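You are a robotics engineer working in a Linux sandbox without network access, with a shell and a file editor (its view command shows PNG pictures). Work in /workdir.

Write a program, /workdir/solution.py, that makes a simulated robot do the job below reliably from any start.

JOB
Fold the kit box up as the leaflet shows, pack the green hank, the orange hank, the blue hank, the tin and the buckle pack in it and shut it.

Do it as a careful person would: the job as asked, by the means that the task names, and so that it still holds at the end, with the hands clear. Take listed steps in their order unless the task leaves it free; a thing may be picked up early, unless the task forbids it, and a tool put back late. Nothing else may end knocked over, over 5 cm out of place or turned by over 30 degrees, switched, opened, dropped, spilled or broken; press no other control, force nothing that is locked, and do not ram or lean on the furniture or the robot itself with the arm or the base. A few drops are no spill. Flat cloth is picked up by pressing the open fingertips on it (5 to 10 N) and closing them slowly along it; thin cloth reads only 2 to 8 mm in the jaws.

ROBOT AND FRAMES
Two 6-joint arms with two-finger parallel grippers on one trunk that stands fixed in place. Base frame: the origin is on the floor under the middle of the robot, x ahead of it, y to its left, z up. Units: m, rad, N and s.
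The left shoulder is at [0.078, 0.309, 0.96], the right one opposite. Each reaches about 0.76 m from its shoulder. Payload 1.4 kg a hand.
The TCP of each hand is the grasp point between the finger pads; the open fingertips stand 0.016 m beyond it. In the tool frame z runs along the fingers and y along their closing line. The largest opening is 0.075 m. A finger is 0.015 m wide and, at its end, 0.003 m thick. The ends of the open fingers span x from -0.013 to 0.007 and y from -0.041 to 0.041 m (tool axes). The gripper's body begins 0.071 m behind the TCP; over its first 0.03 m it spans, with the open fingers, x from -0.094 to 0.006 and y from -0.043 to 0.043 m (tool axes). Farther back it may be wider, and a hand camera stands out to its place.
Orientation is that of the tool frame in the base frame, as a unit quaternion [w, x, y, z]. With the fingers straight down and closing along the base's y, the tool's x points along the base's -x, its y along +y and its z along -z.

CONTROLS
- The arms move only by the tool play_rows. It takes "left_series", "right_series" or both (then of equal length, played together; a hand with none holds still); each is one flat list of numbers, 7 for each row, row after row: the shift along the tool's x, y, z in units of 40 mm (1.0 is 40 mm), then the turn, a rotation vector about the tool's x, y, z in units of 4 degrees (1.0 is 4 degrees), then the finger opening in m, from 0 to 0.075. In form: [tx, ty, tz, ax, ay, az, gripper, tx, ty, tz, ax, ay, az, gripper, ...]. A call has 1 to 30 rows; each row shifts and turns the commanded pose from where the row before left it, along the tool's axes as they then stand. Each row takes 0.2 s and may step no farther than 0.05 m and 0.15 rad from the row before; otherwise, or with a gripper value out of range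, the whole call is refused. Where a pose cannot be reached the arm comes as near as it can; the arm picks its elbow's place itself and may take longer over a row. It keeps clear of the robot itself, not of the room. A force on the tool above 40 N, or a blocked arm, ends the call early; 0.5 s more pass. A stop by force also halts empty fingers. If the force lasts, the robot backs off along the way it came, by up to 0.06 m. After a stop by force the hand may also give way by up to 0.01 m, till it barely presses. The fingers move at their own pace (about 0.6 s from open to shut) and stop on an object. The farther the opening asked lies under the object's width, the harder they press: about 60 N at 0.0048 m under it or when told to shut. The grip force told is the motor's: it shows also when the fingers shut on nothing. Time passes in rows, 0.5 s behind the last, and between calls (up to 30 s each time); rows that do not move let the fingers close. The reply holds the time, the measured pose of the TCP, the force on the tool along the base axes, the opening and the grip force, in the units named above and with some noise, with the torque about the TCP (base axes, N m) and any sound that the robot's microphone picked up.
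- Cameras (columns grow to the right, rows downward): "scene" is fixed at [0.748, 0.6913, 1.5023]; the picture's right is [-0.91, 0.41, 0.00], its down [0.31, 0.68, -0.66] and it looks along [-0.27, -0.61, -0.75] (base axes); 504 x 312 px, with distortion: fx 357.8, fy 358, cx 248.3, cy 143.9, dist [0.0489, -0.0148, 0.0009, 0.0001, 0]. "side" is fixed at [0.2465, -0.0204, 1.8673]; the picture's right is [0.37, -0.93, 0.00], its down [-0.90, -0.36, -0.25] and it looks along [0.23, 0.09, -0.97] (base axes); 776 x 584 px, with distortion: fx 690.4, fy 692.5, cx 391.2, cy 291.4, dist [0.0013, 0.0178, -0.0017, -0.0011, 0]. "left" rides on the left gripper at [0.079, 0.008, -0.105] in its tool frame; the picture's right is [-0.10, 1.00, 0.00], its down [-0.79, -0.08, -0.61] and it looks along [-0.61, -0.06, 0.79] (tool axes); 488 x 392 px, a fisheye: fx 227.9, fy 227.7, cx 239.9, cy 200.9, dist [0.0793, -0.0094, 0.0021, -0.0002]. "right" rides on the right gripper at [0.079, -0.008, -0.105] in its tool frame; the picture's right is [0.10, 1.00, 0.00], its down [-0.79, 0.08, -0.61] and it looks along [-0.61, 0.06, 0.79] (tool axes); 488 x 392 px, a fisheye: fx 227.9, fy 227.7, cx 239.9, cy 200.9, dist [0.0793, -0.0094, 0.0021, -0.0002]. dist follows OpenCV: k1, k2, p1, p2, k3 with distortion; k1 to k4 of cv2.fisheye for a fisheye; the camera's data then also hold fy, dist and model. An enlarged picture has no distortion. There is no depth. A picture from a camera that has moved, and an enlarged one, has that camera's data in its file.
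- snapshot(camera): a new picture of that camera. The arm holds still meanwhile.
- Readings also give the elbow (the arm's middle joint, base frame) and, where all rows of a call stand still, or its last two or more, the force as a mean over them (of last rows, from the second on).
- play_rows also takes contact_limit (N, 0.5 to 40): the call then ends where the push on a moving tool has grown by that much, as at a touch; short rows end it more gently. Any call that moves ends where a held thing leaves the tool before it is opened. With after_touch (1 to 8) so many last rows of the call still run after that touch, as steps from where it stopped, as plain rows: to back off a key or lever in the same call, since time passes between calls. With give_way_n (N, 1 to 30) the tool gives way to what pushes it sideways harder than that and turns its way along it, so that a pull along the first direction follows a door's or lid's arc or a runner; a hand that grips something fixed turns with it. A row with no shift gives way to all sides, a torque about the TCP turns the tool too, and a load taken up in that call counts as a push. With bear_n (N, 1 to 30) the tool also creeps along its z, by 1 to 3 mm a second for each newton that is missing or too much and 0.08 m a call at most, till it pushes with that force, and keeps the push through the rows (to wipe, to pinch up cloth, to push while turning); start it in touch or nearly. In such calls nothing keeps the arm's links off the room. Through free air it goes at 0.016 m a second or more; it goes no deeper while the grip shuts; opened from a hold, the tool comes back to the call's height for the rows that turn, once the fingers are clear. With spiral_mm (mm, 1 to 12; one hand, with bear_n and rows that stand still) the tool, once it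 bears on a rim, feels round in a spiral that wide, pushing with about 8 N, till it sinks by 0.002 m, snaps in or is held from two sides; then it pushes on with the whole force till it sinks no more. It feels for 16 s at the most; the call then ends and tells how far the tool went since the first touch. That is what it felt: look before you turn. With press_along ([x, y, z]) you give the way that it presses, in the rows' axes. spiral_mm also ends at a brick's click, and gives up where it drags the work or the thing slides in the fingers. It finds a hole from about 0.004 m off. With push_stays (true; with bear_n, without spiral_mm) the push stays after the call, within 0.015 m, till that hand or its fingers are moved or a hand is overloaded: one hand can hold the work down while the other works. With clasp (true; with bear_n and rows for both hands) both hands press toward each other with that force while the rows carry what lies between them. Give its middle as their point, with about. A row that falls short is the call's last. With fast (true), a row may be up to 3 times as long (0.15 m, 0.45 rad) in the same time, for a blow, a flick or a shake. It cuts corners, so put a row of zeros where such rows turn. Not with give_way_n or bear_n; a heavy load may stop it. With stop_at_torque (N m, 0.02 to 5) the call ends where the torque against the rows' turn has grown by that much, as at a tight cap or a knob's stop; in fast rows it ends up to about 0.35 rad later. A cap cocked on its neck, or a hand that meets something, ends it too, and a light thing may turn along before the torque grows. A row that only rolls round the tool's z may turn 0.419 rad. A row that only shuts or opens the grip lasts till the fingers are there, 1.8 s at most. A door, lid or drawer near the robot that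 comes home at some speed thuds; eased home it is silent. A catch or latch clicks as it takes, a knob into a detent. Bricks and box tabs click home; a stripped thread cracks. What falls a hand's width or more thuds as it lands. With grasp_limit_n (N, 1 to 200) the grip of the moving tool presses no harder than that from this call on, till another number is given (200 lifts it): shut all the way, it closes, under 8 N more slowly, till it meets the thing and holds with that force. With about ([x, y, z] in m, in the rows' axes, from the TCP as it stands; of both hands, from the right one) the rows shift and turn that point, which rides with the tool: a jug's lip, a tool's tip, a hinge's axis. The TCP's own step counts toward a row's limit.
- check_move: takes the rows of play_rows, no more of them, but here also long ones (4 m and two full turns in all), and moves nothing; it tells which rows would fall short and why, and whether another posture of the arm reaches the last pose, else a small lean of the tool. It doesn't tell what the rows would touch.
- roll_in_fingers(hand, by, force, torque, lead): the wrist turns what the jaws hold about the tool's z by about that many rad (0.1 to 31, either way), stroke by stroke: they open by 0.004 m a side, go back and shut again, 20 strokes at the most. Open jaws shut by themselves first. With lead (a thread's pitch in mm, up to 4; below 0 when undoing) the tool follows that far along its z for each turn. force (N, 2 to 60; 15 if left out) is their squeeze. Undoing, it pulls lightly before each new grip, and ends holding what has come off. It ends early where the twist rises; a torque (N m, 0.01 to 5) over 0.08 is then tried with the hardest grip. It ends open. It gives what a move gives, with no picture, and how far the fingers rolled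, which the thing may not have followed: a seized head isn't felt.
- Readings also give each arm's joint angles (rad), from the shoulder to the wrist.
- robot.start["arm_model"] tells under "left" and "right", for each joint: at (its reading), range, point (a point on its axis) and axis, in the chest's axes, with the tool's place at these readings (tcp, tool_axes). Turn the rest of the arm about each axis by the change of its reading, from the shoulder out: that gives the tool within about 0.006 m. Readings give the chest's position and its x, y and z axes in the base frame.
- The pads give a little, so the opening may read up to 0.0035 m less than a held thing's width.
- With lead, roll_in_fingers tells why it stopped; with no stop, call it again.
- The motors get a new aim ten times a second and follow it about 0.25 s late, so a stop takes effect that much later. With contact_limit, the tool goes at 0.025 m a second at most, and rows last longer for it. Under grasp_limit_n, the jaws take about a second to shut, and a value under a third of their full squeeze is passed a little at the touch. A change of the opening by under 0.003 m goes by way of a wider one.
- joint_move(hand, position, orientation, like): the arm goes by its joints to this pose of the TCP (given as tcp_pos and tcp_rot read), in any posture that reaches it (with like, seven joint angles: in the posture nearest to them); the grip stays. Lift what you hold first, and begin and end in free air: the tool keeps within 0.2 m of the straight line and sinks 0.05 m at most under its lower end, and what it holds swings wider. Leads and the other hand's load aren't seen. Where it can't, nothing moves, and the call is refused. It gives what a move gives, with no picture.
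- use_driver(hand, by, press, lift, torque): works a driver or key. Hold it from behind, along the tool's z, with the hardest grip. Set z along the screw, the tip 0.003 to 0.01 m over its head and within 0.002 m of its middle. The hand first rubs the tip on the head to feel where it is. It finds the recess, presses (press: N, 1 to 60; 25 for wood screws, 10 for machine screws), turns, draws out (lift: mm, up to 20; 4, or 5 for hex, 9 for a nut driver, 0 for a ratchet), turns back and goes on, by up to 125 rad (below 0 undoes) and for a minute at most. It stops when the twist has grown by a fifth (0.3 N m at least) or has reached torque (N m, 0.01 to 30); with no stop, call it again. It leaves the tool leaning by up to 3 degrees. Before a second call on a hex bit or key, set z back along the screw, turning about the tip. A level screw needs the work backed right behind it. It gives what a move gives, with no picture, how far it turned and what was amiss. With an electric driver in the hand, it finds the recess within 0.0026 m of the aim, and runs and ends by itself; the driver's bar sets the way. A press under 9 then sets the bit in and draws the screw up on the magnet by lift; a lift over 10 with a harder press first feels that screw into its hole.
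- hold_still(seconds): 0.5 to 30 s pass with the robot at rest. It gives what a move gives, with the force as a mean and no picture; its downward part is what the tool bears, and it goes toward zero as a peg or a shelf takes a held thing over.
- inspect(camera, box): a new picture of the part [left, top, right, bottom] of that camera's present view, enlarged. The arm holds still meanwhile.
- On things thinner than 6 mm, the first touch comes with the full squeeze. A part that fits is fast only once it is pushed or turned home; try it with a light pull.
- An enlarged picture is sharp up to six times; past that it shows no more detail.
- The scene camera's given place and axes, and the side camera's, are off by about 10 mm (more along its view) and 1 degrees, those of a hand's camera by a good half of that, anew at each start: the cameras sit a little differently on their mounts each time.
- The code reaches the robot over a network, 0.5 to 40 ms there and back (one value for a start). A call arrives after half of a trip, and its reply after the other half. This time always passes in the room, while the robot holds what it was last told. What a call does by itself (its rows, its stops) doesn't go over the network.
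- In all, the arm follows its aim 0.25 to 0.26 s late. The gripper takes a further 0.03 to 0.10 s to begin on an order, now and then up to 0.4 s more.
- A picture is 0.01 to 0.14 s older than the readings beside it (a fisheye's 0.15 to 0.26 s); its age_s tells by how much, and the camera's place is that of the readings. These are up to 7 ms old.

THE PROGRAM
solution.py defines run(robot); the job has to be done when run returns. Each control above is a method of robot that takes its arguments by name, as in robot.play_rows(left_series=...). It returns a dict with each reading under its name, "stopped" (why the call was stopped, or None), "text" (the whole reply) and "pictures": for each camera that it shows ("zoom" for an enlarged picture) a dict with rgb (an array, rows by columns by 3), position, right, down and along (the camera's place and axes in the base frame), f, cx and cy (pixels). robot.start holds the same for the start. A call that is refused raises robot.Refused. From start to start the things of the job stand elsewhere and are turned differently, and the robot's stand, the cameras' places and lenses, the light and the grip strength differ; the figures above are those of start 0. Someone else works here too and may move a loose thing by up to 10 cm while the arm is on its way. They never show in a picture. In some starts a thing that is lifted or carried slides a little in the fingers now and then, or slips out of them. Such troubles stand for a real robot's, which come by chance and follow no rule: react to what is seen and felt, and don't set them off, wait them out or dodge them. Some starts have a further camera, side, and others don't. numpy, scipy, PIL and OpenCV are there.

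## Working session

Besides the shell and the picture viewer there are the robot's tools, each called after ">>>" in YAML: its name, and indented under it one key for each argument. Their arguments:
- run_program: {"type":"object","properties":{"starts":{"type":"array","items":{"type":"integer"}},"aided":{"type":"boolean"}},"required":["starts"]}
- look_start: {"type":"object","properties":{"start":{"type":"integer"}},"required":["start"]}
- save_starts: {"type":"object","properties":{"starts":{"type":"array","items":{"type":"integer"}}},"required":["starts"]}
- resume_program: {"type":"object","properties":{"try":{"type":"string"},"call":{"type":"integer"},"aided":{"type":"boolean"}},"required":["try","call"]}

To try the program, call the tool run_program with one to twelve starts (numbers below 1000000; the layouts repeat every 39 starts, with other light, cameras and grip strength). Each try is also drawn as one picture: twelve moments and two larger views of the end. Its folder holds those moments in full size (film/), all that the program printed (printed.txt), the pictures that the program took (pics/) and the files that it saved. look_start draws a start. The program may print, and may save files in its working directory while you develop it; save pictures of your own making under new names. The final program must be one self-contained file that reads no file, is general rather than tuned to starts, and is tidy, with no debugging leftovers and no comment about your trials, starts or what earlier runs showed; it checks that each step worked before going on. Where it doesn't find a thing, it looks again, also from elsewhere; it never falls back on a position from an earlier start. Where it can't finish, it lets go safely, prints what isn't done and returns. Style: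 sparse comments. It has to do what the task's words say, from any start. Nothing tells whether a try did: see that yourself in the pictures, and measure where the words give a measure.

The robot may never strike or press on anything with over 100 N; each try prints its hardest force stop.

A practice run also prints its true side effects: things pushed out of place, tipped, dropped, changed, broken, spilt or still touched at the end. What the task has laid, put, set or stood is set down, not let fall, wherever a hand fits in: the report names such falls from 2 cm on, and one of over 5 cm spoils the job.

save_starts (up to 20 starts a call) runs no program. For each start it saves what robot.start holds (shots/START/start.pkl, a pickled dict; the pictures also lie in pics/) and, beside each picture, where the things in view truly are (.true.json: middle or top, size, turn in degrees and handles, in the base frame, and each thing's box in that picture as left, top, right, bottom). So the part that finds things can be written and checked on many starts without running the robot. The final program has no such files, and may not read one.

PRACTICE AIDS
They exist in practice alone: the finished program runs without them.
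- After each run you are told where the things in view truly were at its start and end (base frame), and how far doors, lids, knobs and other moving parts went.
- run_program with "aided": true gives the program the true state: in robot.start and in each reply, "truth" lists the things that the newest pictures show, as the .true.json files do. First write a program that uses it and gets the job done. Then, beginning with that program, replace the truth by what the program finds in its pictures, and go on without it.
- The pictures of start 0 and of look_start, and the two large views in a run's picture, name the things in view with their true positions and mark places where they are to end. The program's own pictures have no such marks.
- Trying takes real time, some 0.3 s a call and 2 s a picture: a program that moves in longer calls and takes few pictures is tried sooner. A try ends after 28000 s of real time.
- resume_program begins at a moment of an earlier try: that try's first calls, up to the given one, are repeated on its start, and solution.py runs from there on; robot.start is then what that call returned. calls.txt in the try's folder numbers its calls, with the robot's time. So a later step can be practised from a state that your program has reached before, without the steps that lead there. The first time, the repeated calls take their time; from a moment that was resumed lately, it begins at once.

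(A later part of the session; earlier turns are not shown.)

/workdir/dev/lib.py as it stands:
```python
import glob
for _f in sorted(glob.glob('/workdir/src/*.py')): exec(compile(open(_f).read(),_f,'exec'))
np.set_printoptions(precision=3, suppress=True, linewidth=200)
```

```bash
cd /workdir; python3 dev/sm.py 092; cat dev/h.py
```

```text
092_start1 bent[sss]54#34 rs[Ssso]122#69 ls[sso]172#95 lfe[tw]205#112 rfe[tw]230#126 lbe[tw]263#145 rbe[tw]293#162 lifte[L]316#172 <TROUBLE close the front wall no way to reach the front wall with both hands@316> tray[SR]358#193 <stop@389  row 12 (left hand): the held thing left the tool> lw[sSso]422#223 rw[sso]467#244 flap[sso]512#265 raise[U]532#275 gh[p]558#289 oh[p]576#301 bh[p]598#315 tin[p]619#327 bp[p]641#340 tin[p]676#365 tin[p]714#393 packe[]717#396 <GAVE UP could not shut the lid@797> SDDSSS end 818 

092_start17 bent[sss]53#34 rs[Sssoo]132#74 <stop@164  row 10 (right hand):  40 N > ls[sSso]199#109 lfe[tw]224#123 rfe[tw]253#140 lbe[tw]289#160 rbe[tw]320#177 lifte[L]342#187 tray[oR]396#213 lw[Ssso]458#242 <stop@484 WHY ['right hand out of reach, approached as far as the arm can: row 1> <TROUBLE raise the right wing an arm fell short of its aim@484> <stop@484 WHY ['right hand out of reach, approached as far as the arm can: row 5> rw[sso]525#276 flap[sso]570#297 <stop@601  row 5 (right hand):  40 N > raise[UUU]629#325 gh[p]654#340 oh[p]674#353 bh[pp]703#369 tin[p]724#382 bp[p]745#394 tin[p]778#419 tin[p]811#445 tin[p]845#471 tin[p]878#496 tin[p]918#524 <TROUBLE pack the things the tin was not found@918> tin[p]1006#605 tin[p]1044#634 tin[p]1080#663 <GAVE UP could not pack the things@1080>  end 1089 

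092_start36 bent[ssss]66#40 ls[SSsso]144#85 rs[sssso]219#124 lfe[tw]251#143 rfe[tw]279#159 lbe[tw]316#179 rbe[tw]346#196 lifte[L]369#206 tray[RRRR]474#256 <TROUBLE raise the left wing no way to reach the left wing@474> lw[SsssSssSo]598#314 rw[so]633#329 flap[sso]677#350 raise[U]697#360 gh[p]723#373 oh[pp]752#389 bh[p]774#404 tin[p]796#418 bp[p]818#431 packe[]824#436 <TROUBLE shut the lid the box is not as expected@865> <TROUBLE shut the lid the box is not as expected@946> <GAVE UP could not shut the lid@990> SDSDDSD end 997 

092_start6 bent[sss]54#34 ls[Ssso]119#70 <stop@143  row 10 (right hand):  40 N > rs[sso]182#103 lfe[tw]215#120 rfe[tw]241#134 lbe[tw]276#154 rbe[ttw]323#182 lifte[L]346#192 <stop@369  row 1 (left hand):  40 N > <stop@399  row 14 (left hand):  40 N > tray[RRRRR]456#248 <stop@463  row 5 (right hand):  40 N > <stop@484  row 13 (right hand):  40 N > lw[ssso]531#286 <TROUBLE raise the right wing no way to reach the right wing@531> <stop@570 WHY ["right hand out of reach, approached as far as the arm can: row 1> <TROUBLE raise the right wing an arm fell short of its aim@570> <stop@570 WHY ['left hand out of reach, approached as far as the arm can: row 9 > <TROUBLE raise the right wing an arm fell short of its aim@570> <stop@570 WHY ["right hand out of reach, approached as far as the arm can: row 1> <TROUBLE raise the right wing an arm fell short of its aim@570> <stop@570 WHY ['left hand out of reach, approached as far as the arm can: row 9 > <TROUBLE raise the right wing an arm fell short of its aim@570> rw[Sssoo]692#364 flap[so]724#379 raise[U]745#389 gh[p]770#403 oh[p]790#415 bh[p]812#427 tin[p]835#442 bp[p]855#454 packe[]858#457 <stop@866  row 16 (right hand): the held thing left the tool> <GAVE UP could not shut the lid@1025> DSDDDSSD end 1032 

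# development harness: logging, checkpoints
import sys,os,pickle,glob,time
exec(open('/workdir/dev/lib.py').read())
import types; sys.modules['job']=types.ModuleType('job'); Place.__module__='job'; sys.modules['job'].Place=Place
LOG=open('log.txt','a') if 'runs' in os.getcwd() else sys.stdout
def log(*a): print(*a,file=LOG,flush=True)
def save(path,rgb): cv2.imwrite(path,np.ascontiguousarray(rgb[...,::-1]))
def draw(c,places,k=1,col=(0,255,0)):
    im=cv2.resize(c['rgb'],None,fx=k,fy=k,interpolation=cv2.INTER_CUBIC)
    for n,(R,t) in places.items():
        P=np.c_[PANELS[n].outline,np.full(len(PANELS[n].outline),CARD/2)]@R.T+t
        Q=np.concatenate([np.linspace(a,b,8) for a,b in zip(P,np.roll(P,-1,0))])
        u=(project(c,Q)+.5)*k-.5
        cv2.polylines(im,[np.round(u*16).clip(-1e6,1e6).astype(np.int32)],True,col,1,cv2.LINE_AA,4)
    return im
def truth(g):
    T=g.reply.get('truth') or []
    return {t['name'][8:]:round(t['now']) for t in T if 'now' in t and t['name'].startswith('kit') and abs(t['now'])>.6},[(*t['centre'][:2],t['yaw'],t['tilt']) for t in T if t['name']=='kit box']
f1=lambda v:' '.join('%.0f'%x for x in v)
def state(g,tag,hs=HANDS):
    R0,t0=g.world.frame(); out=['%.0f'%g.reply['t'],tag]; o=np.array([0,0,TIP])
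    for h in hs:
        p,R=g.pose(h); a,B=g.world.tool(h,g.aim[h])
        out+=[h[0].upper(),'tip',f1(R0.T@(p+R@o-t0)*1e3),'| miss',f1(R0.T@(a+B@o-p-R@o)*1e3),'| F',f1(R0.T@np.array(g.reply[h+'_contact_force'])),'| w %.1f g %.0f'%(g.opening(h)*1e3,g.reply[h+'_grip_force'])]
    if os.path.exists('/workdir/JE'): out+=['je',deg(g.sent(hs[0])-g.q[hs[0]]).round(1)]
    out+=[l for l in g.reply['text'].split('\n') if not l.startswith(('left','right','chest','t:'))]
    if 'truth' in g.reply: out+=truth(g)
    log(*out)
def keep(g,tag=''):
    os.makedirs('st',exist_ok=True); d={k:v for k,v in g.__dict__.items() if k not in('robot','world','arms','reply')}
    pickle.dump((d,g.world.x,g.world.P,g.robot.start.get('arm_model')),open('st/%.1f.pkl'%g.reply['t'],'wb')); log('keep',tag,'t',g.reply['t'],'call',getattr(g.robot,'n','?'))
class Count:
    def __init__(s,robot,n): s.robot=robot; s.start=robot.start; s.Refused=robot.Refused; s.n=n; s.t=robot.start['t']
    def __getattr__(s,name):
        f=getattr(s.robot,name)
        def call(**k):
            r=f(**k); s.n+=1; return r
        return call
def resume(robot,run,cls,n=0):
    f=min(glob.glob(f'/workdir/runs/{run}*/st/*.pkl'),key=lambda x:abs(float(os.path.basename(x)[:-4])-robot.start['t'])); log('from',f,robot.start['t'])
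    d,x,P,m=pickle.load(open(f,'rb')); robot.start['arm_model']=m; robot.start.setdefault('chest position',[0,0,.96])
    g=cls(Count(robot,n)); g.__dict__.update(d); g.world.x,g.world.P=x,P; return g
NS=[0]
def show(g,v,k=1):
    NS[0]+=1; os.makedirs('my',exist_ok=True); save('my/%03d.png'%NS[0],draw(g.world.camera(v)[0],g.world.places(),k))
    pickle.dump((v,g.world.x,g.world.P,g.reply.get('truth'),getattr(g.world,'prior',None)),open('my/%03d.pkl'%NS[0],'wb'))
def peek(g,at,half=50,cam='side'):
    c=pickle.load(open('/workdir/shots/%d/start.pkl'%int(os.getcwd().split('start')[-1].split('_')[0]),'rb'))['pictures'][cam]; R0,t0=g.world.frame()
    u=project(c,R0@mm(at)+t0); H,W=c['rgb'].shape[:2]; hy=half*H/W; x=np.clip(u[0],half,W-half); y=np.clip(u[1],hy,H-hy)
    z=g.robot.inspect(camera=cam,box=[int(x-half),int(y-hy),int(x+half),int(y+hy)])['pictures']['zoom']
    NS[0]+=1; os.makedirs('my',exist_ok=True); save('my/%03d.png'%NS[0],z['rgb'])
_fit=World.fit
def _fit2(w,v): w.prior=(w.x.copy(),w.P.copy()); return _fit(w,v)
World.fit=_fit2
class Dev(Job):
    def go(s,goals,*a):
        super().go(goals,*a); s.record(goals)
    def record(s,goals):
        with open('arrivals.txt','a') as f:
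            for h in goals: print(s.reply['t'],HANDS.index(h),*np.r_[s.aim[h],s.lead[h],s.q[h]].round(4),file=f)
    def seen(s,v,m): show(s,v); log('  look',NS[0],v['hand'],'%.2f'%m,{k:round(a) for k,a in s.world.angles().items() if abs(a)>1},s.world.x[BOX:BOX+3]*[1e3,1e3,57.3])
    def trace(s,tag,h,*a):
        if a and isinstance(a[0],Stroke): k=a[0]; log('  stroke',k.name,'flip',k.flip,'lean',k.lean,'tilt',k.tilt,'along',k.along,'pin %.1f shut %.1f'%(k.pin*1e3,k.shut*1e3))
        if tag.startswith('KEEP'):
            if 'truth' in s.robot.start: full(s,tag)
            return keep(s,tag)
        state(s,tag,[h] if h else HANDS)
def calib(g,b):
    w=g.world; w.x[BOX:BOX+3]=b
    for k,(p,yaw,pitch,roll) in enumerate([([.36,.2,.95],35,0,0),([.46,.17,.86],0,28,17),([.42,.16,.84],75,6,-17)]):
        g.go({h:Key(np.array(p)*[1,sg,1]+[0,.03,0],turn(EZ,-sg*yaw)@expm(rad([sg*roll,-pitch,0]))@DOWN,OPEN) for h,sg in zip(HANDS,(1,-1))})
        for h in HANDS:
            v=g.view(h); w.see_fingertips(v); g.seen(v,w.fit(v))
def zoomhand(g,h,box=(150,120,330,260)):
    z=g.robot.inspect(camera=h,box=list(box))['pictures']['zoom']; NS[0]+=1; os.makedirs('my',exist_ok=True); save('my/%03d.png'%NS[0],z['rgb'])
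def spy(g,h,c,at,half=40):
    R0,t0=g.world.frame(); u=project(c,R0@mm(at)+t0); x=np.clip(u[0],half,488-half); y=np.clip(u[1],half*.7,392-half*.7); zoomhand(g,h,[int(x-half),int(y-half*.7),int(x+half),int(y+half*.7)])
def bk(g,tip,z,y,w=0.,F=(0,0,0)):
    R0,t0=g.world.frame(); return fingertip(R0@mm(tip)+t0,R0@axes(np.array(z,float),np.array(y,float)),w,R0@np.array(F,float))
class Null:
    def __init__(s,r): s.start=r.start; s.Refused=r.Refused
    def __getattr__(s,n): return lambda **k:{**s.start,'stopped':None,'text':''}
def full(g,tag,cam='side'):
    r=g.robot.snapshot(camera=cam); NS[0]+=1; os.makedirs('my',exist_ok=True); save('my/%03d.png'%NS[0],r['pictures'][cam]['rgb'])
    if 'truth' in r: g.reply['truth']=r['truth']
    state(g,tag)

def attempt(g,*steps):
    import traceback
    try:
        for n in steps: getattr(g,n)()
        log('ALL DONE')
    except Trouble as e: log('GAVE UP',e)
    except Exception: log(traceback.format_exc())
    g.leave(); full(g,'end','scene')
STEPS=('survey','bend_inner_wall','raise_sides','fold_ears','close_front','fold_lid','pack','shut')
```

```bash
cd /workdir; cat src/b_box.py; cat src/c_x_scene.py
```

```text
# The blank, in its own frame: the origin under the middle of the base, y toward the lid.
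CARD = 0.003
Panel = namedtuple("Panel", "parent pivot axis outline")


def cut_panels():
    def panel(parent, pivot, axis, outline):
        return Panel(parent, np.r_[mm(pivot), CARD / 2], np.r_[axis, 0.0], mm(outline))

    def mirrored(half):
        return half + [(-x, y) for x, y in half[::-1]]

    tabs = [(39, -193), (41, -196), (71, -196), (73, -193), (96, -193), (98.6, -141.4)]
    panels = {
        "base": panel(None, (0, 0), (0, 0), mirrored([(101.5, -81.5), (101.5, 81.5)])),
        "front wall": panel("base", (0, -81.5), (-1, 0), mirrored([(103, -135.5), (103, -81.5)])),
        "wall top": panel("front wall", (0, -134.5), (-1, 0), mirrored([(98.6, -141.4), (98.8, -134.5)])),
        "inner wall": panel("wall top", (0, -141.4), (-1, 0), mirrored(tabs)),
        "back wall": panel("base", (0, 81.5), (1, 0), mirrored([(101.5, 81.5), (101.5, 135.5)])),
        "lid": panel("back wall", (0, 134.5), (1, 0), mirrored([(98, 134.5), (98, 289)])),
        "flap": panel("lid", (0, 287.6), (1, 0), mirrored([(92.6, 287.6), (80.6, 333)]))}
    side = np.array([(101.5, -79), (154.5, -79), (154.5, 79), (101.5, 79)])
    ear = np.array([(105, 78.3), (153, 78.3), (153, 118.5), (143, 138.2), (105, 138.2)])
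    wing = np.array([(97, 141.3), (106, 143), (115.2, 149), (124.5, 159.5), (133.3, 173.5), (142, 190.8),
                     (142, 263.9), (97, 281)])
    for s, word in ((-1, "left"), (1, "right")):
        panels[f"{word} side"] = panel("base", (s * 101.5, 0), (0, -s), side * [s, 1])
        panels[f"{word} front ear"] = panel(f"{word} side", (0, -78.3), (-1, 0), ear * [s, -1])
        panels[f"{word} back ear"] = panel(f"{word} side", (0, 78.3), (1, 0), ear * [s, 1])
        panels[f"{word} wing"] = panel("lid", (s * 97, 0), (0, -s), wing * [s, 1])
    return panels


def rim(outline, step=0.006):
    """Points along an outline, each with its outward direction."""
    ends = np.roll(outline, -1, 0)
    sense = np.sign(np.sum(outline[:, 0] * ends[:, 1] - outline[:, 1] * ends[:, 0]))
    rows = []
    for a, b in zip(outline, ends):
        length, d = norm(b - a), unit(b - a)
        if length > 0.008:
            n = max(1, int(length / step))
            along = 0.002 + (np.arange(n) + 0.5) / n * (length - 0.004)
            rows += [(*(a + d * s), sense * d[1], -sense * d[0]) for s in along]
    return np.array(rows)


def ring(outline, step=0.03):
    sides = zip(outline, np.roll(outline, -1, 0))
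    points = np.vstack([np.linspace(a, b, int(norm(b - a) / step) + 1, endpoint=False) for a, b in sides])
    return np.c_[points, np.full(len(points), CARD / 2)]


PANELS = cut_panels()
CREASES = list(PANELS)[1:]
RIMS = {name: rim(p.outline) for name, p in PANELS.items()}
RINGS = {name: ring(p.outline) for name, p in PANELS.items()}
HULLS = {name: cv2.convexHull(p.outline.astype(np.float32))[:, 0].astype(float) for name, p in PANELS.items()}


def fold(angles, R=np.eye(3), t=np.zeros(3)):
    """Each panel's turn and shift for these crease angles (degrees), with the base at R, t."""
    places = {"base": (R, t)}
    for name in CREASES:
        panel = PANELS[name]
        R, t = places[panel.parent]
        E = turn(panel.axis, angles.get(name, 0))
        places[name] = R @ E, t + R @ (panel.pivot - E @ panel.pivot)
    return places


def riders(crease):
    """The panels that turn with a crease."""
    return [crease] + [name for child in CREASES if PANELS[child].parent == crease for name in riders(child)]


def inside(hull, points):
    d = np.roll(hull, -1, 0) - hull
    return (d[:, 0] * (points[:, None, 1] - hull[:, 1]) >= d[:, 1] * (points[:, None, 0] - hull[:, 0])).all(1)


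def cast(places, eye, points):
    """The nearest panel on each ray from the eye through a point, and its distance as a share of the point's."""
    share, who = np.full(len(points), np.inf), np.full(len(points), -1)
    for i, (name, (R, t)) in enumerate(places.items()):
        e, rays = R.T @ (eye - t), (points - eye) @ R
        for z in (0, CARD):
            s = (z - e[2]) / (rays[:, 2] + 1e-12)
            hit = (s > 0) & (s < share) & inside(HULLS[name], e[:2] + s[:, None] * rays[:, :2])
            share[hit], who[hit] = s[hit], i
    return who, share


def slabs(places):
    """The panels as blocks: axes, middle and half sizes."""
    blocks = []
    for name, (R, t) in places.items():
        low, high = np.r_[PANELS[name].outline.min(0), 0], np.r_[PANELS[name].outline.max(0), CARD]
        blocks.append((R, R @ (low + high) / 2 + t, (high - low) / 2))
    return blocks


def gaps(blocks, centres, radii):
    """For each pose, the least gap between its spheres and the blocks."""
    gap = np.full(len(centres), 1.0)
    for R, middle, half in blocks:
        d = abs((centres - middle) @ R) - half
        gap = np.minimum(gap, (norm(np.maximum(d, 0), axis=-1) + np.minimum(d.max(-1), 0) - radii).min(-1))
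    return gap


# Length, width and height of the things to pack.
THINGS = {"green hank": mm([93, 28, 20]), "orange hank": mm([93, 28, 20]), "blue hank": mm([93, 28, 20]),
          "tin": mm([41, 41, 18]), "buckle pack": mm([52, 36, 18])}
LEAFLET, LEAFLET_LEAN = mm([410, 290]), 25
WORKTOP = np.array([[0.16, -0.72], [0.9, 0.72]])
Place = namedtuple("Place", "score xy yaw")


def hues(image):
    """For each coloured thing, where a balanced picture shows its colour."""
    r, g, b = np.moveaxis(image + 0.01, 2, 0)
    return {"green hank": (g > 0.97 * r) & (g > 1.2 * b) & (g < 0.55), "blue hank": (b > 1.35 * r) & (b > 1.25 * g),
            "orange hank": (r > 1.55 * g) & (g > 1.45 * b), "buckle pack": (r > 1.6 * g) & (g < 1.3 * b)}


def board(foot):
    """The leaflet as a block, from the place of its foot."""
    R = turn(EZ, foot.yaw) @ turn(EY, LEAFLET_LEAN)
    return R, np.r_[foot.xy, TABLE] + R @ [0.02, 0, LEAFLET[1] / 2], np.r_[0.02, LEAFLET / 2]


def veil(camera, block, margin):
    """The pixels that a block hides."""
    R, middle, half = block
    corners = np.array(list(itertools.product((-1, 1), repeat=3))) * (half + margin) @ R.T + middle
    points = np.vstack([np.linspace(a, b, 6) for a, b in itertools.combinations(corners, 2)])
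    pixels = project(camera, points[unit(points - camera["position"]) @ camera["along"] > 0.1])
    mask = np.zeros(camera["rgb"].shape[:2], np.uint8)
    if len(pixels) > 2:
        cv2.fillConvexPoly(mask, cv2.convexHull(pixels.clip(-9999, 9999).astype(np.int32)), 1)
    return mask


def past_fingers(camera, image):
    """The pixels that the camera's own hand leaves free."""
    spheres = hand_spheres(camera.get("opening", OPEN))
    spheres = spheres[spheres[:, 0] < 0]
    near = uncovered(placed(camera, camera["mount"], camera["axes"]), spheres[:, :3], spheres[:, 3] * 1.7 + 0.002) == 0
    dark = (image.mean(2) < 0.62) & (np.ptp(image, axis=2) < 0.1) & ~hues(image)["green hank"]
    return 1 - cv2.dilate((near & dark).astype(np.uint8), np.ones((9, 9), np.uint8))


class Chart:
    """Hand pictures redrawn from above on a level plane; rows run along x."""

    def __init__(self, cameras, bounds, cell, height, blocks=()):
        self.low, self.cell = np.array(bounds[0]), cell
        self.x, self.y = (np.arange(low, high, cell) for low, high in zip(*bounds))
        self.points = np.dstack(np.meshgrid(self.x, self.y, TABLE + height, indexing="ij"))
        self.images, self.seen = [], []
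        for camera in cameras:
            image = balanced(camera)
            clear = uncovered(camera, *camera["arm"]) & past_fingers(camera, image)
            for block in blocks:
                clear &= 1 - veil(camera, block, 0.012)
            rays, pixels = unit(self.points - camera["position"]), project(camera, self.points)
            self.images.append(sample(image, pixels))
            self.seen.append((sample(clear * np.float32(1), pixels) > 0.9) & (rays @ camera["along"] > 0.55))
            self.seen[-1] = self.seen[-1] * np.float32(rays[..., 2] ** 2)

    def mean(self, feature):
        """A feature's mean over the pictures that show each cell, the steep views counting most."""
        return sum(feature(image) * seen for image, seen in zip(self.images, self.seen)) / (sum(self.seen) + 0.02)

    def cells(self, points):
        return (np.asarray(points)[..., :2] - self.low) / self.cell

    def covered(self, places, margin):
        """The cells under the card, and within a margin of it."""
        mask = np.zeros(self.points.shape[:2], np.uint8)
        for name, (R, t) in places.items():
            cv2.fillPoly(mask, [self.cells(RINGS[name] @ R.T + t)[:, ::-1].round().astype(np.int32)], 1)
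        return cv2.distanceTransform(1 - mask, cv2.DIST_L2, 3) * self.cell <= margin

    def match(self, labels, pattern, reach, yaws):
        """The places at which a pattern, given as weights at points in its own frame, fits best for each yaw."""
        steps = np.arange(-int(reach / self.cell), int(reach / self.cell) + 1) * self.cell
        grid, found = np.dstack(np.meshgrid(steps, steps, indexing="ij")), []
        for yaw in yaws:
            kernel = pattern(grid @ turn(EZ, yaw)[:2, :2]).astype(np.float32)
            scores = cv2.filter2D(labels.astype(np.float32), -1, kernel, borderType=cv2.BORDER_CONSTANT)
            i, j = np.unravel_index(scores.argmax(), scores.shape)
            found.append(Place(scores[i, j] / kernel[kernel > 0].sum(), np.array([self.x[i], self.y[j]]), yaw))
        return sorted(found, key=lambda place: -place.score)


def find_card(cameras, angles, yaws):
    """The likely places of the box, best first."""
    plan = Chart([], [(-0.4, -0.4), (0.4, 0.4)], 0.004, 0)
    shape = plan.covered(fold(angles), 0) * np.float32(1.5) - 0.5 * plan.covered(fold(angles), 0.025)
    chart = Chart(cameras, WORKTOP - [(0.06, 0), (0, 0)], 0.006, CARD)
    return chart.match(chart.mean(card_map), lambda p: sample(shape.astype(np.float32), plan.cells(p)[..., ::-1]),
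                       0.38, yaws)


def find_table(cameras, places):
    """The table's front right and back left corners: the first steps in colour that run all along it."""
    chart, bounds = Chart(cameras, WORKTOP, 0.003, 0), WORKTOP.copy()
    seen = (sum(chart.seen) > 0.1) & ~chart.covered(places, 0.02)

    def edge(axis, band, places, order):
        def step(image):
            image = cv2.GaussianBlur(image, (0, 0), 1)
            return abs(np.roll(image, 2, axis) - np.roll(image, -2, axis)).max(2) / (image.max(2) + 0.05)

        steps = cv2.dilate(np.moveaxis(chart.mean(step), axis, 0), np.ones((3, 1), np.uint8))[:, band]
        known = np.moveaxis(seen, axis, 0)[:, band]
        strength = np.array([np.percentile(row[k], 20) if k.sum() > 50 else 0 for row, k in zip(steps, known)])
        for i in order:
            if strength[i] > 0.05 and strength[i] >= strength[max(0, i - 3):i + 4].max():
                return places[i]
        return places[order[-1]]

    band = (chart.x > 0.34) & (chart.x < 0.75)
    bounds[0, 1] = edge(1, band, chart.y, np.flatnonzero(chart.y < -0.35)[:2:-1])
    bounds[1, 1] = edge(1, band, chart.y, np.flatnonzero(chart.y > 0.35)[:-3])
    band = (chart.y > bounds[0, 1]) & (chart.y < bounds[1, 1])
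    bounds[0, 0] = edge(0, band, chart.x, np.flatnonzero(chart.x < 0.42)[:2:-1])
    return bounds


def find_leaflet(cameras, table, places):
    """The place of the leaflet's foot: a thin dark line on the table, with drawings of the card behind it."""
    chart = Chart(cameras, [(0.42, table[0, 1] + 0.03), (1.0, table[1, 1] - 0.03)], 0.003, 0)

    def line(image):
        light = cv2.GaussianBlur(image.mean(2), (0, 0), 1)
        before = np.roll(light, 6, 0)
        return ((np.minimum(before, np.roll(light, -4, 0)) - light) * 8 * (before > 0.7)).clip(0, 1)

    def pattern(p):
        return (abs(p[..., 0]) < 0.004) * np.sign(LEAFLET[0] / 2 - abs(p[..., 1])) * (abs(p[..., 1]) < 0.25)

    free = ~chart.covered(places, 0.012)
    drawn = (chart.mean(lambda image: card_map(image) > 0) > 0.6) & free
    near = cv2.distanceTransform((~drawn).astype(np.uint8), cv2.DIST_L2, 3) * chart.cell < 0.13
    return chart.match(chart.mean(line) * (free & near), pattern, 0.25, np.arange(-30, 31, 2))[0]


def find_thing(cameras, name, bounds, blocks, floor=0.0):
    """The place of a thing: by its colour, or for the tin by the round rim of its lid."""
    length, width, height = THINGS[name]
    if name == "tin":
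        return find_rim(Chart(cameras, bounds, 0.002, floor + height, blocks), width / 2)

    def pattern(p):
        along, across = abs(p[..., 0]), abs(p[..., 1])
        if "hank" in name:
            beyond = np.hypot(np.maximum(along - (length - width) / 2, 0), across) - width / 2
            return (beyond < 0) * (along > 0.013) - 0.5 * (beyond > 0.002) * (beyond < 0.012)
        beyond = np.maximum(along - length / 2, across - width / 2)
        return (beyond < 0) - 0.5 * (beyond > 0.002) * (beyond < 0.012)

    chart = Chart(cameras, bounds, 0.002, floor + 0.55 * height, blocks)
    labels = chart.mean(lambda image: hues(image)[name] * 1.25 - 0.25)
    best = chart.match(labels, pattern, 0.06, range(0, 180, 15))[0]
    return chart.match(labels, pattern, 0.06, best.yaw + np.arange(-9, 10, 3))[0]


def find_rim(chart, radius):
    ways = rad(np.arange(0, 360, 15))
    ways = np.c_[np.cos(ways), np.sin(ways)]

    def rim(image):
        light = cv2.GaussianBlur(image.mean(2), (0, 0), 0.6)
        slope, shifts = np.dstack(np.gradient(light)), (ways * radius / chart.cell).round().astype(int)
        grey = (np.ptp(image, axis=2) < 0.12) & (light > 0.35)
        fits = [np.roll((abs(slope @ way) - abs(slope @ (way[::-1] * [1, -1])) / 2).clip(-0.02, 0.04), -shift, (0, 1))
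                for way, shift in zip(ways, shifts)]
        cord = sum(mask for name, mask in hues(image).items() if "hank" in name)
        plain = (cv2.blur(grey * np.float32(1), (13, 13)) > 0.8) & (cv2.blur(cord.astype(np.float32), (19, 19)) < 0.08)
        return np.mean(fits, 0) / 0.04 * plain

    chart.seen = [cv2.erode(seen, np.ones((15, 15), np.uint8)) for seen in chart.seen]
    return chart.match(chart.mean(rim), lambda p: norm(p, axis=2) < 0.003, 0.004, [0])[0]
```

```bash
cd /workdir; python3 dev/cl.py 092_start1/ 714 760 | cut -c1-420; echo; python3 dev/cl.py 092_start6/ 858 900 | cut -c1-420; echo; python3 dev/cl.py 092_start36/ 824 870 | cut -c1-420
```

```text
/workdir/runs/092_start1/
714 KEEP tin L tip -115 391 214 miss 2 -0 1 F 2 0 0 w 74.6 g 0 R tip 59 -31 112 miss 1 -1 2 F -0 1 -2 w 52.1 g 0 {} @437,-0.089,-1,0
spot green hank 0.95 [ 0.363 -0.086] 93
in tray green hank [-72. -6. 13.] [16.423 47.171]
spot orange hank 1.05 [ 0.403 -0.078] 93
in tray orange hank [-32.  2. 13.] [16.423 47.171]
spot blue hank 1.05 [ 0.441 -0.076] 81
in tray blue hank [ 6. 4. 13.] [21.094 48.116]
spot buckle pack 0.93 [ 0.491 -0.05 ] -3
in tray buckle pack [56. 30. 12.] [26.903 19.331]
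spot tin 0.81 [ 0.491 -0.102] 0
in tray tin [ 56. -22. 12.] [20.5 20.5]
717 KEEP packed L tip -102 400 214 miss 2 -0 1 F 2 -0 -0 w 74.6 g 0 R tip 7 5 143 miss 0 0 1 F -5 -2 -2 w 75.1 g 0 {} @437,-0.089,-1,0
slide left 0.23698297646888952 ('left side', 0, 1, 0) [ 0.41 -0.04 0. ]
726 slid L tip -127 39 30 miss 0 1 3 F 3 -6 -2 w 2.2 g 37 {T=86} @411,-0.051,-2,0
 look 125 left 0.96 {T=85 I=104 Rs=89} [409 -43 -1]
728 placed L tip -100 3 87 miss -1 -1 1 F -1 1 -3 w 40.0 g 0 {} @411,-0.051,-2,0
lid right 0.14 0 0.45 0
738 hold L tip -2 294 88 miss 1 2 2 F 0 0 2 w 0.1 g 29 R tip -1 -77 53 miss 1 -1 4 F -4 -6 20 w 0.1 g 0 {} @411,-0.051,-2,0
744 pushed L tip -0 20 111 miss 0 6 -4 F 0 1 4 w 0.1 g 29 R tip -1 -77 53 miss 1 -1 4 F -3 -5 18 w 0.1 g 0 {lid=48} @411,-0.051,-2,0
747 lower 154 L tip 0 18 85 miss -0 6 -3 F 1 -0 4 w 0.1 g 29 R tip -1 -136 109 miss 1 1 1 F -0 1 -2 w 0.1 g 0 {lid=64 B=91} @411,-0.051,-2,0
750 in L tip 1 21 83 miss -1 3 -0 F 1 1 4 w 0.1 g 29 R tip -2 -63 94 miss 2 3 2 F 0 -4 2 w 0.1 g 0 {lid=73 flap=81 B=86} @411,-0.048,-2,0
752 tucked 174 L tip -1 19 61 miss 1 -1 6 F 0 -0 5 w 0.1 g 29 R tip -0 -52 71 miss 0 -10 -3 F -3 -1 2 w 0.1 g 0 {lid=84 flap=49 B=90} @41,-0.044,-2,0
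758 pressed 179 L tip -1 20 56 miss 1 -3 -1 F 1 0 13 w 0.1 g 29 R tip -2 -129 89 miss 2 -1 1 F 1 0 -3 w 0.1 g 0 {lid=87 flap=30 Rbe=90 Lbe=90} @41,-0.044,-2,0
decide [(0.45), (0.61), (0.64)]
 look 128 right 0.84 {B=47 lid=51 flap=48} [408 -39 -1]

/workdir/runs/092_start6/
858 KEEP packed L tip -16 -2 144 miss 3 2 0 F 4 -2 -1 w 74.4 g 0 R tip 16 374 215 miss -1 -2 -1 F -2 -0 1 w 52.0 g 0 {} @392,0.037,172,0
lid left 0.15 0 0.43 0
 look 135 right 0.83 {T=68 Rbe=115} [386 48 174]
 look 136 left 0.84 {lid=-2 Lw=100} [387 49 174]
866 hold L tip -1 -76 53 miss 1 -2 4 F -1 -5 18 w 0.2 g 0 R tip 8 301 82 miss -6 -1 3 F -1 1 0 w 2.5 g 24 {flap=47 I=92 lid=-3} @375,0.037,175,0
WHY ['', 'stopped in row 16 (right hand): the held thing left the tool; the commanded pose is now the measured one']
stopped 
870 stop L tip -0 -75 58 miss -0 -0 -0 F 0 -1 2 w 0.2 g 0 R tip 10 183 154 miss -0 0 -0 F -6 -1 1 w 0.2 g 2 {} @375,0.035,175,0
decide [(0.13), (0.53), (0.53)]
 look 137 left 0.86 {T=66 I=95 B=6 flap=63 Rbe=113} [369 48 176]
882 done L tip -33 -91 152 miss 0 -1 2 F 6 -1 -0 w 74.6 g 0 R tip 12 369 217 miss -1 1 -2 F 1 1 -1 w 19.7 g 0 {flap=60} @375,0.035,175,0
slide left 0.1998061349712768 ('right side', 0, -1, 0) [0.395 0.04 2.985]
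 look 138 left 0.85 {T=64 I=100} [368 47 176]
892 slid L tip 74 -6 31 miss -1 1 2 F -0 1 -2 w 2.2 g 36 {T=87 B=8} @398,0.028,170,0
 look 139 left 0.97 {Rs=89} [395 39 172]
894 placed L tip 101 -3 88 miss -0 1 0 F -0 0 -2 w 40.3 g 0 {} @398,0.028,170,0
lid left 0.5 -30 0.58 -30
 look 140 right 0.76 {T=69 I=78} [394 40 172]
lid left 0.33 -30 0.48 -30
 look 141 right 0.77 {F=88 T=71 I=67} [394 40 172]
 look 142 left 0.91 {B=8 flap=61 Rbe=111} [394 40 172]

/workdir/runs/092_start36/
824 KEEP packed L tip 77 -260 216 miss -1 -2 -1 F -3 1 2 w 74.6 g 0 R tip 29 -10 153 miss 2 8 -11 F -1 -1 2 w 74.9 g 0 {} @412,0.048,-180,0
slide left 0.1668805783580033 ('right side', 0, -1, 0) [0.41 0.04 3.142]
833 slid L tip 117 16 31 miss 1 1 2 F 1 -4 -1 w 2.4 g 35 {} @399,0.027,178,0
 look 137 left 0.75 {T=82 Ls=86 Rs=94} [410 43 180]
835 placed L tip 98 2 86 miss 2 -0 2 F 0 0 -1 w 40.2 g 0 {} @399,0.027,178,0
lid left 0.18 0 0.36 0
 look 139 left 0.90 {Ls=90 Rs=91} [412 44 181]
845 hold L tip 1 -68 46 miss -1 -10 11 F 0 -0 12 w 0.2 g 13 R tip 3 291 91 miss 1 2 -1 F -1 -1 0 w 2.6 g 25 {flap=43} @398,0.03,178,0
851 pushed L tip 11 -85 23 miss -11 7 34 F -1 -2 6 w 0.2 g 13 R tip -1 -1 139 miss 1 27 -32 F 3 1 9 w 2.7 g 22 {flap=-82 lid=128} @401,0.075,178,0
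854 lower 145 L tip -0 -134 110 miss 0 -1 0 F -0 0 -2 w 0.2 g 13 R tip -3 -13 121 miss 3 36 -39 F -2 -4 10 w 2.7 g 22 {flap=-99 Rw=118 Lw=135} @403,0.063,178,0
857 in L tip -0 -44 111 miss 0 -11 -0 F -1 -0 1 w 0.2 g 13 R tip -3 -12 120 miss 3 36 -38 F -1 -3 8 w 2.7 g 22 {} @403,0.062,178,0
860 tucked 149 L tip -2 -45 74 miss 2 -17 -6 F 0 2 2 w 0.2 g 14 R tip -4 -18 114 miss 4 37 -47 F 2 -1 14 w 2.8 g 22 {flap=-104 Lw=138} @403,0.062,178,0
865 pressed 152 L tip 0 -127 88 miss -0 -3 2 F -0 1 -3 w 0.2 g 14 R tip -5 -20 108 miss 5 37 -53 F 3 -0 21 w 3.1 g 25 {flap=-110 T=83 I=96 Lw=150 Rw=116} @403,0.062,178,0
decide [(-2.94), (-2.12), (-3.0)]
 look 140 left 0.48 {B=50 lid=40 flap=60} [412 44 181]
TROUBLE shut the lid the box is not as expected
 look 141 right 0.90 {T=69 B=14 lid=74 flap=-16 Lbe=100 Rs=89 Rw=93} [359 -190 178]
slide right 0.16370147191934273 ('right side', 0, 1, 0) [0.41 0.04 3.142]
 look 142 right 0.79 {T=66} [358 -190 178]
```

```bash
cd /workdir; ls -d runs/08[3-4]* runs/07[3-4]*; tail -22 runs/084_start24/log.txt | cut -c1-600; cat dev/cl.py
```

```text
runs/073_start10
runs/074_start10
runs/083_start24
runs/084_start24
691 down L tip 60 30 4 | miss 3 -2 -0 | F 2 -1 5 | w 35.5 g 18 stops so far: 2, the hardest at 40 N {'right back ear': 98, 'right side': 89, 'back wall': 18, 'inner wall': 92, 'front wall': 90, 'wall top': 88, 'left back ear': 96, 'left side': 89, 'right lid wing': 101} [(0.391, -0.053, 2.0, 0)]
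  look 51 left 0.97 {'front wall': 90, 'wall top': 88, 'inner wall': 99, 'back wall': 18, 'lid': -1, 'flap': 67, 'left side': 89, 'left front ear': 90, 'left back ear': 108, 'left wing': 91, 'right side': 90, 'right front ear': 89, 'right back ear': 103, 'right wing': 101} [399.932 -56.005 361.3  ]
spot buckle pack 0.99 [ 0.458 -0.026] 93
in box [58.653 28.703] 2 True
694 KEEP buckle pack L tip 61 28 107 | miss 1 -1 7 | F 4 -3 1 | w 46.7 g 0 R tip -71 -263 214 | miss -1 1 1 | F 2 -1 -0 | w 75.1 g 0 stops so far: 2, the hardest at 40 N {'right back ear': 98, 'right side': 89, 'wall top': 88, 'back wall': 18, 'right front ear': 90, 'inner wall': 92, 'front wall': 90, 'left back ear': 96, 'right lid wing': 101} [(0.393, -0.052, 2.0, 0)]
keep KEEP buckle pack t 693.9 call 396
694 KEEP packed L tip 61 28 107 | miss 1 -1 7 | F 4 -3 1 | w 46.7 g 0 R tip -71 -263 214 | miss -1 1 1 | F 2 -1 -0 | w 75.1 g 0 stops so far: 2, the hardest at 40 N {'right back ear': 98, 'right side': 89, 'wall top': 88, 'back wall': 18, 'right front ear': 90, 'inner wall': 92, 'front wall': 90, 'left back ear': 96, 'right lid wing': 101} [(0.393, -0.052, 2.0, 0)]
keep KEEP packed t 693.9 call 397
lid right 0.15 0 0.46 0
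  look 54 left 0.91 {'front wall': 90, 'wall top': 88, 'inner wall': 99, 'back wall': 18, 'flap': 67, 'left side': 89, 'left front ear': 90, 'left back ear': 108, 'left wing': 91, 'right side': 90, 'right front ear': 89, 'right back ear': 103, 'right wing': 101} [400.612 -57.675 361.162]
  look 55 right 0.76 {'front wall': 90, 'wall top': 88, 'inner wall': 99, 'back wall': 18, 'flap': 66, 'left side': 89, 'left front ear': 90, 'left back ear': 108, 'left wing': 91, 'right side': 90, 'right front ear': 89, 'right back ear': 102, 'right wing': 102} [400.796 -57.288 361.188]
701 hold L tip -1 293 87 | miss -0 -0 1 | F 2 1 2 | w 0.3 g 16 R tip -1 -76 53 | miss 1 -2 4 | F -2 -4 20 | w 0.0 g 10 stops so far: 2, the hardest at 40 N {'wall top': 87, 'lid flap': 65, 'front wall': 90, 'inner wall': 92, 'left front ear': 91, 'lid': -2, 'right side': 89, 'left side': 89, 'right lid wing': 101} [(0.393, -0.052, 2.0, 0)]
706 pushed L tip 1 20 111 | miss -1 6 -4 | F 2 0 4 | w 0.3 g 15 R tip -1 -76 53 | miss 1 -2 4 | F -1 -5 18 | w 0.0 g 10 stops so far: 2, the hardest at 40 N {'wall top': 87, 'lid': 46, 'front wall': 90, 'inner wall': 92, 'left front ear': 91, 'lid flap': 65, 'right lid wing': 101, 'left lid wing': 91, 'back wall': 91} [(0.393, -0.052, 2.0, 0)]
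710 lower 153 L tip 2 18 87 | miss -2 6 -5 | F 0 2 5 | w 0.3 g 16 R tip 0 -133 109 | miss -0 -2 1 | F -0 0 -3 | w 0.0 g 10 stops so far: 2, the hardest at 40 N {'lid': 62, 'lid flap': 65, 'wall top': 87, 'back wall': 91, 'right lid wing': 101, 'left lid wing': 91, 'front wall': 90, 'right back ear': 98, 'inner wall': 92} [(0.393, -0.052, 2.0, 0)]
713 in L tip 2 20 85 | miss -2 3 -3 | F -0 1 5 | w 0.3 g 16 R tip -1 -62 94 | miss 1 2 5 | F -1 -4 2 | w 0.0 g 10 stops so far: 2, the hardest at 40 N {'lid flap': 101, 'lid': 68, 'wall top': 87, 'inner wall': 92, 'front wall': 90, 'back wall': 87, 'right lid wing': 101, 'left lid wing': 91, 'left front ear': 90} [(0.393, -0.052, 2.0, 0)]
715 tucked 176 L tip 2 20 59 | miss -2 -1 8 | F 1 1 4 | w 0.3 g 16 R tip 1 -55 69 | miss -1 -7 -1 | F 0 -1 2 | w 0.0 g 10 stops so far: 2, the hardest at 40 N {'lid': 89, 'wall top': 87, 'lid flap': 90, 'inner wall': 92, 'front wall': 90, 'back wall': 87, 'left front ear': 90, 'right lid wing': 100, 'right back ear': 89} [(0.392, -0.046, 2.0, 0)]
720 pressed 183 L tip 2 20 51 | miss -2 -3 4 | F -1 1 13 | w 0.3 g 16 R tip 2 -129 87 | miss -2 -1 3 | F 1 -1 -1 | w 0.0 g 10 stops so far: 2, the hardest at 40 N {'lid': 94, 'back wall': 88, 'wall top': 87, 'front wall': 90, 'right back ear': 90, 'inner wall': 92, 'right lid wing': 100, 'lid flap': 85, 'left back ear': 90} [(0.392, -0.046, 2.0, 0)]
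decide [np.float64(0.75), np.float64(0.37), np.float64(0.4)]
  look 56 right 0.81 {'front wall': 91, 'wall top': 84, 'inner wall': 103, 'back wall': 86, 'lid': 91, 'flap': 89, 'left side': 89, 'left front ear': 90, 'left back ear': 108, 'left wing': 89, 'right side': 90, 'right front ear': 89, 'right back ear': 102, 'right wing': 89} [400.196 -52.68  360.984]
726 done L tip -61 374 215 | miss 2 0 -0 | F 4 -0 2 | w 0.3 g 16 R tip 10 -93 148 | miss 1 -1 6 | F -5 -2 -2 | w 0.0 g 10 stops so far: 2, the hardest at 40 N {'wall top': 87, 'front wall': 90, 'inner wall': 92, 'lid flap': 85, 'lid': 95, 'left front ear': 90, 'right lid wing': 100, 'right side': 90, 'left lid wing': 91} [(0.392, -0.046, 2.0, 0)]
ALL DONE
730 end L tip -62 374 215 | miss 2 0 -0 | F 3 1 2 | w 0.3 g 16 R tip -69 -266 215 | miss -1 -0 -1 | F 3 0 2 | w 0.0 g 10 stops so far: 2, the hardest at 40 N {'wall top': 87, 'left front ear': 90, 'front wall': 90, 'inner wall': 92, 'lid flap': 85, 'lid': 95, 'left side': 90, 'left lid wing': 91} [(0.392, -0.046, 2.0, 0)]
# compact log: python3 dev/cl.py run_glob [from_t] [to_t] [drop-regex]
import sys,re,glob,ast
d=sorted(glob.glob('/workdir/runs/'+sys.argv[1]) or glob.glob('/workdir/runs/'+sys.argv[1]+'*'))[-1]; a=float(sys.argv[2]) if len(sys.argv)>2 else 0; b=float(sys.argv[3]) if len(sys.argv)>3 else 1e9
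drop=sys.argv[4] if len(sys.argv)>4 else '^keep'
def short(k): return k.replace('lid wing','w').replace('wing','w').replace('lid flap','flap').replace('right ','R').replace('left ','L').replace('front ear','fe').replace('back ear','be').replace('side','s').replace('front wall','F').replace('wall top','T').replace('inner wall','I').replace('back wall','B')
t=0; prev={'look':{},'true':{}}; print(d)
for l in open(d+'/log.txt'):
    l=l.rstrip(); m=re.match(r'(\d+) ',l)
    if m: t=int(m.group(1))
    kind='look' if l.startswith('  look') else 'true'
    def f(m):
        try: D=ast.literal_eval(m.group(0))
        except Exception: return m.group(0)
        P=prev[kind]; out=' '.join('%s%d'%(short(k)+'=',v) for k,v in D.items() if abs(P.get(k,0)-v)>=2)
        P.update({k:v for k,v in D.items() if abs(P.get(k,0)-v)>=2}); return '{'+out+'}'
    l=re.sub(r'\{[^}]*\}',f,l); l=re.sub(r'stops so far: \d+(, the hardest at \d+ N)?|np.float64','',l); l=l if l.startswith('WHY') else re.sub(r'stopped in row[^{]*','',l); l=re.sub(r'\[\(0\.(\d+), (-?[\d.]+), (-?\d+)\.0, (\d+)\)\]',r'@\1,\2,\3,\4',l)
    l=re.sub(r'(\d)\.\d+(?=[ \]]|$)',r'\1',l) if kind=='look' and 0 else l
    l=l.replace('(the readings are from after the stop); the commanded pose is now the measured one','').replace('| ','').replace('  ',' ')
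    if kind=='look':
        if '{}' in l and float(l.split()[3])>.7: continue
        l=re.sub(r'\[.*',lambda m:'['+' '.join('%.0f'%float(x) for x in m.group(0).strip('[]').split())+']',l)
    if a<=t<=b and not re.search(drop,l): print(l[:230])
```

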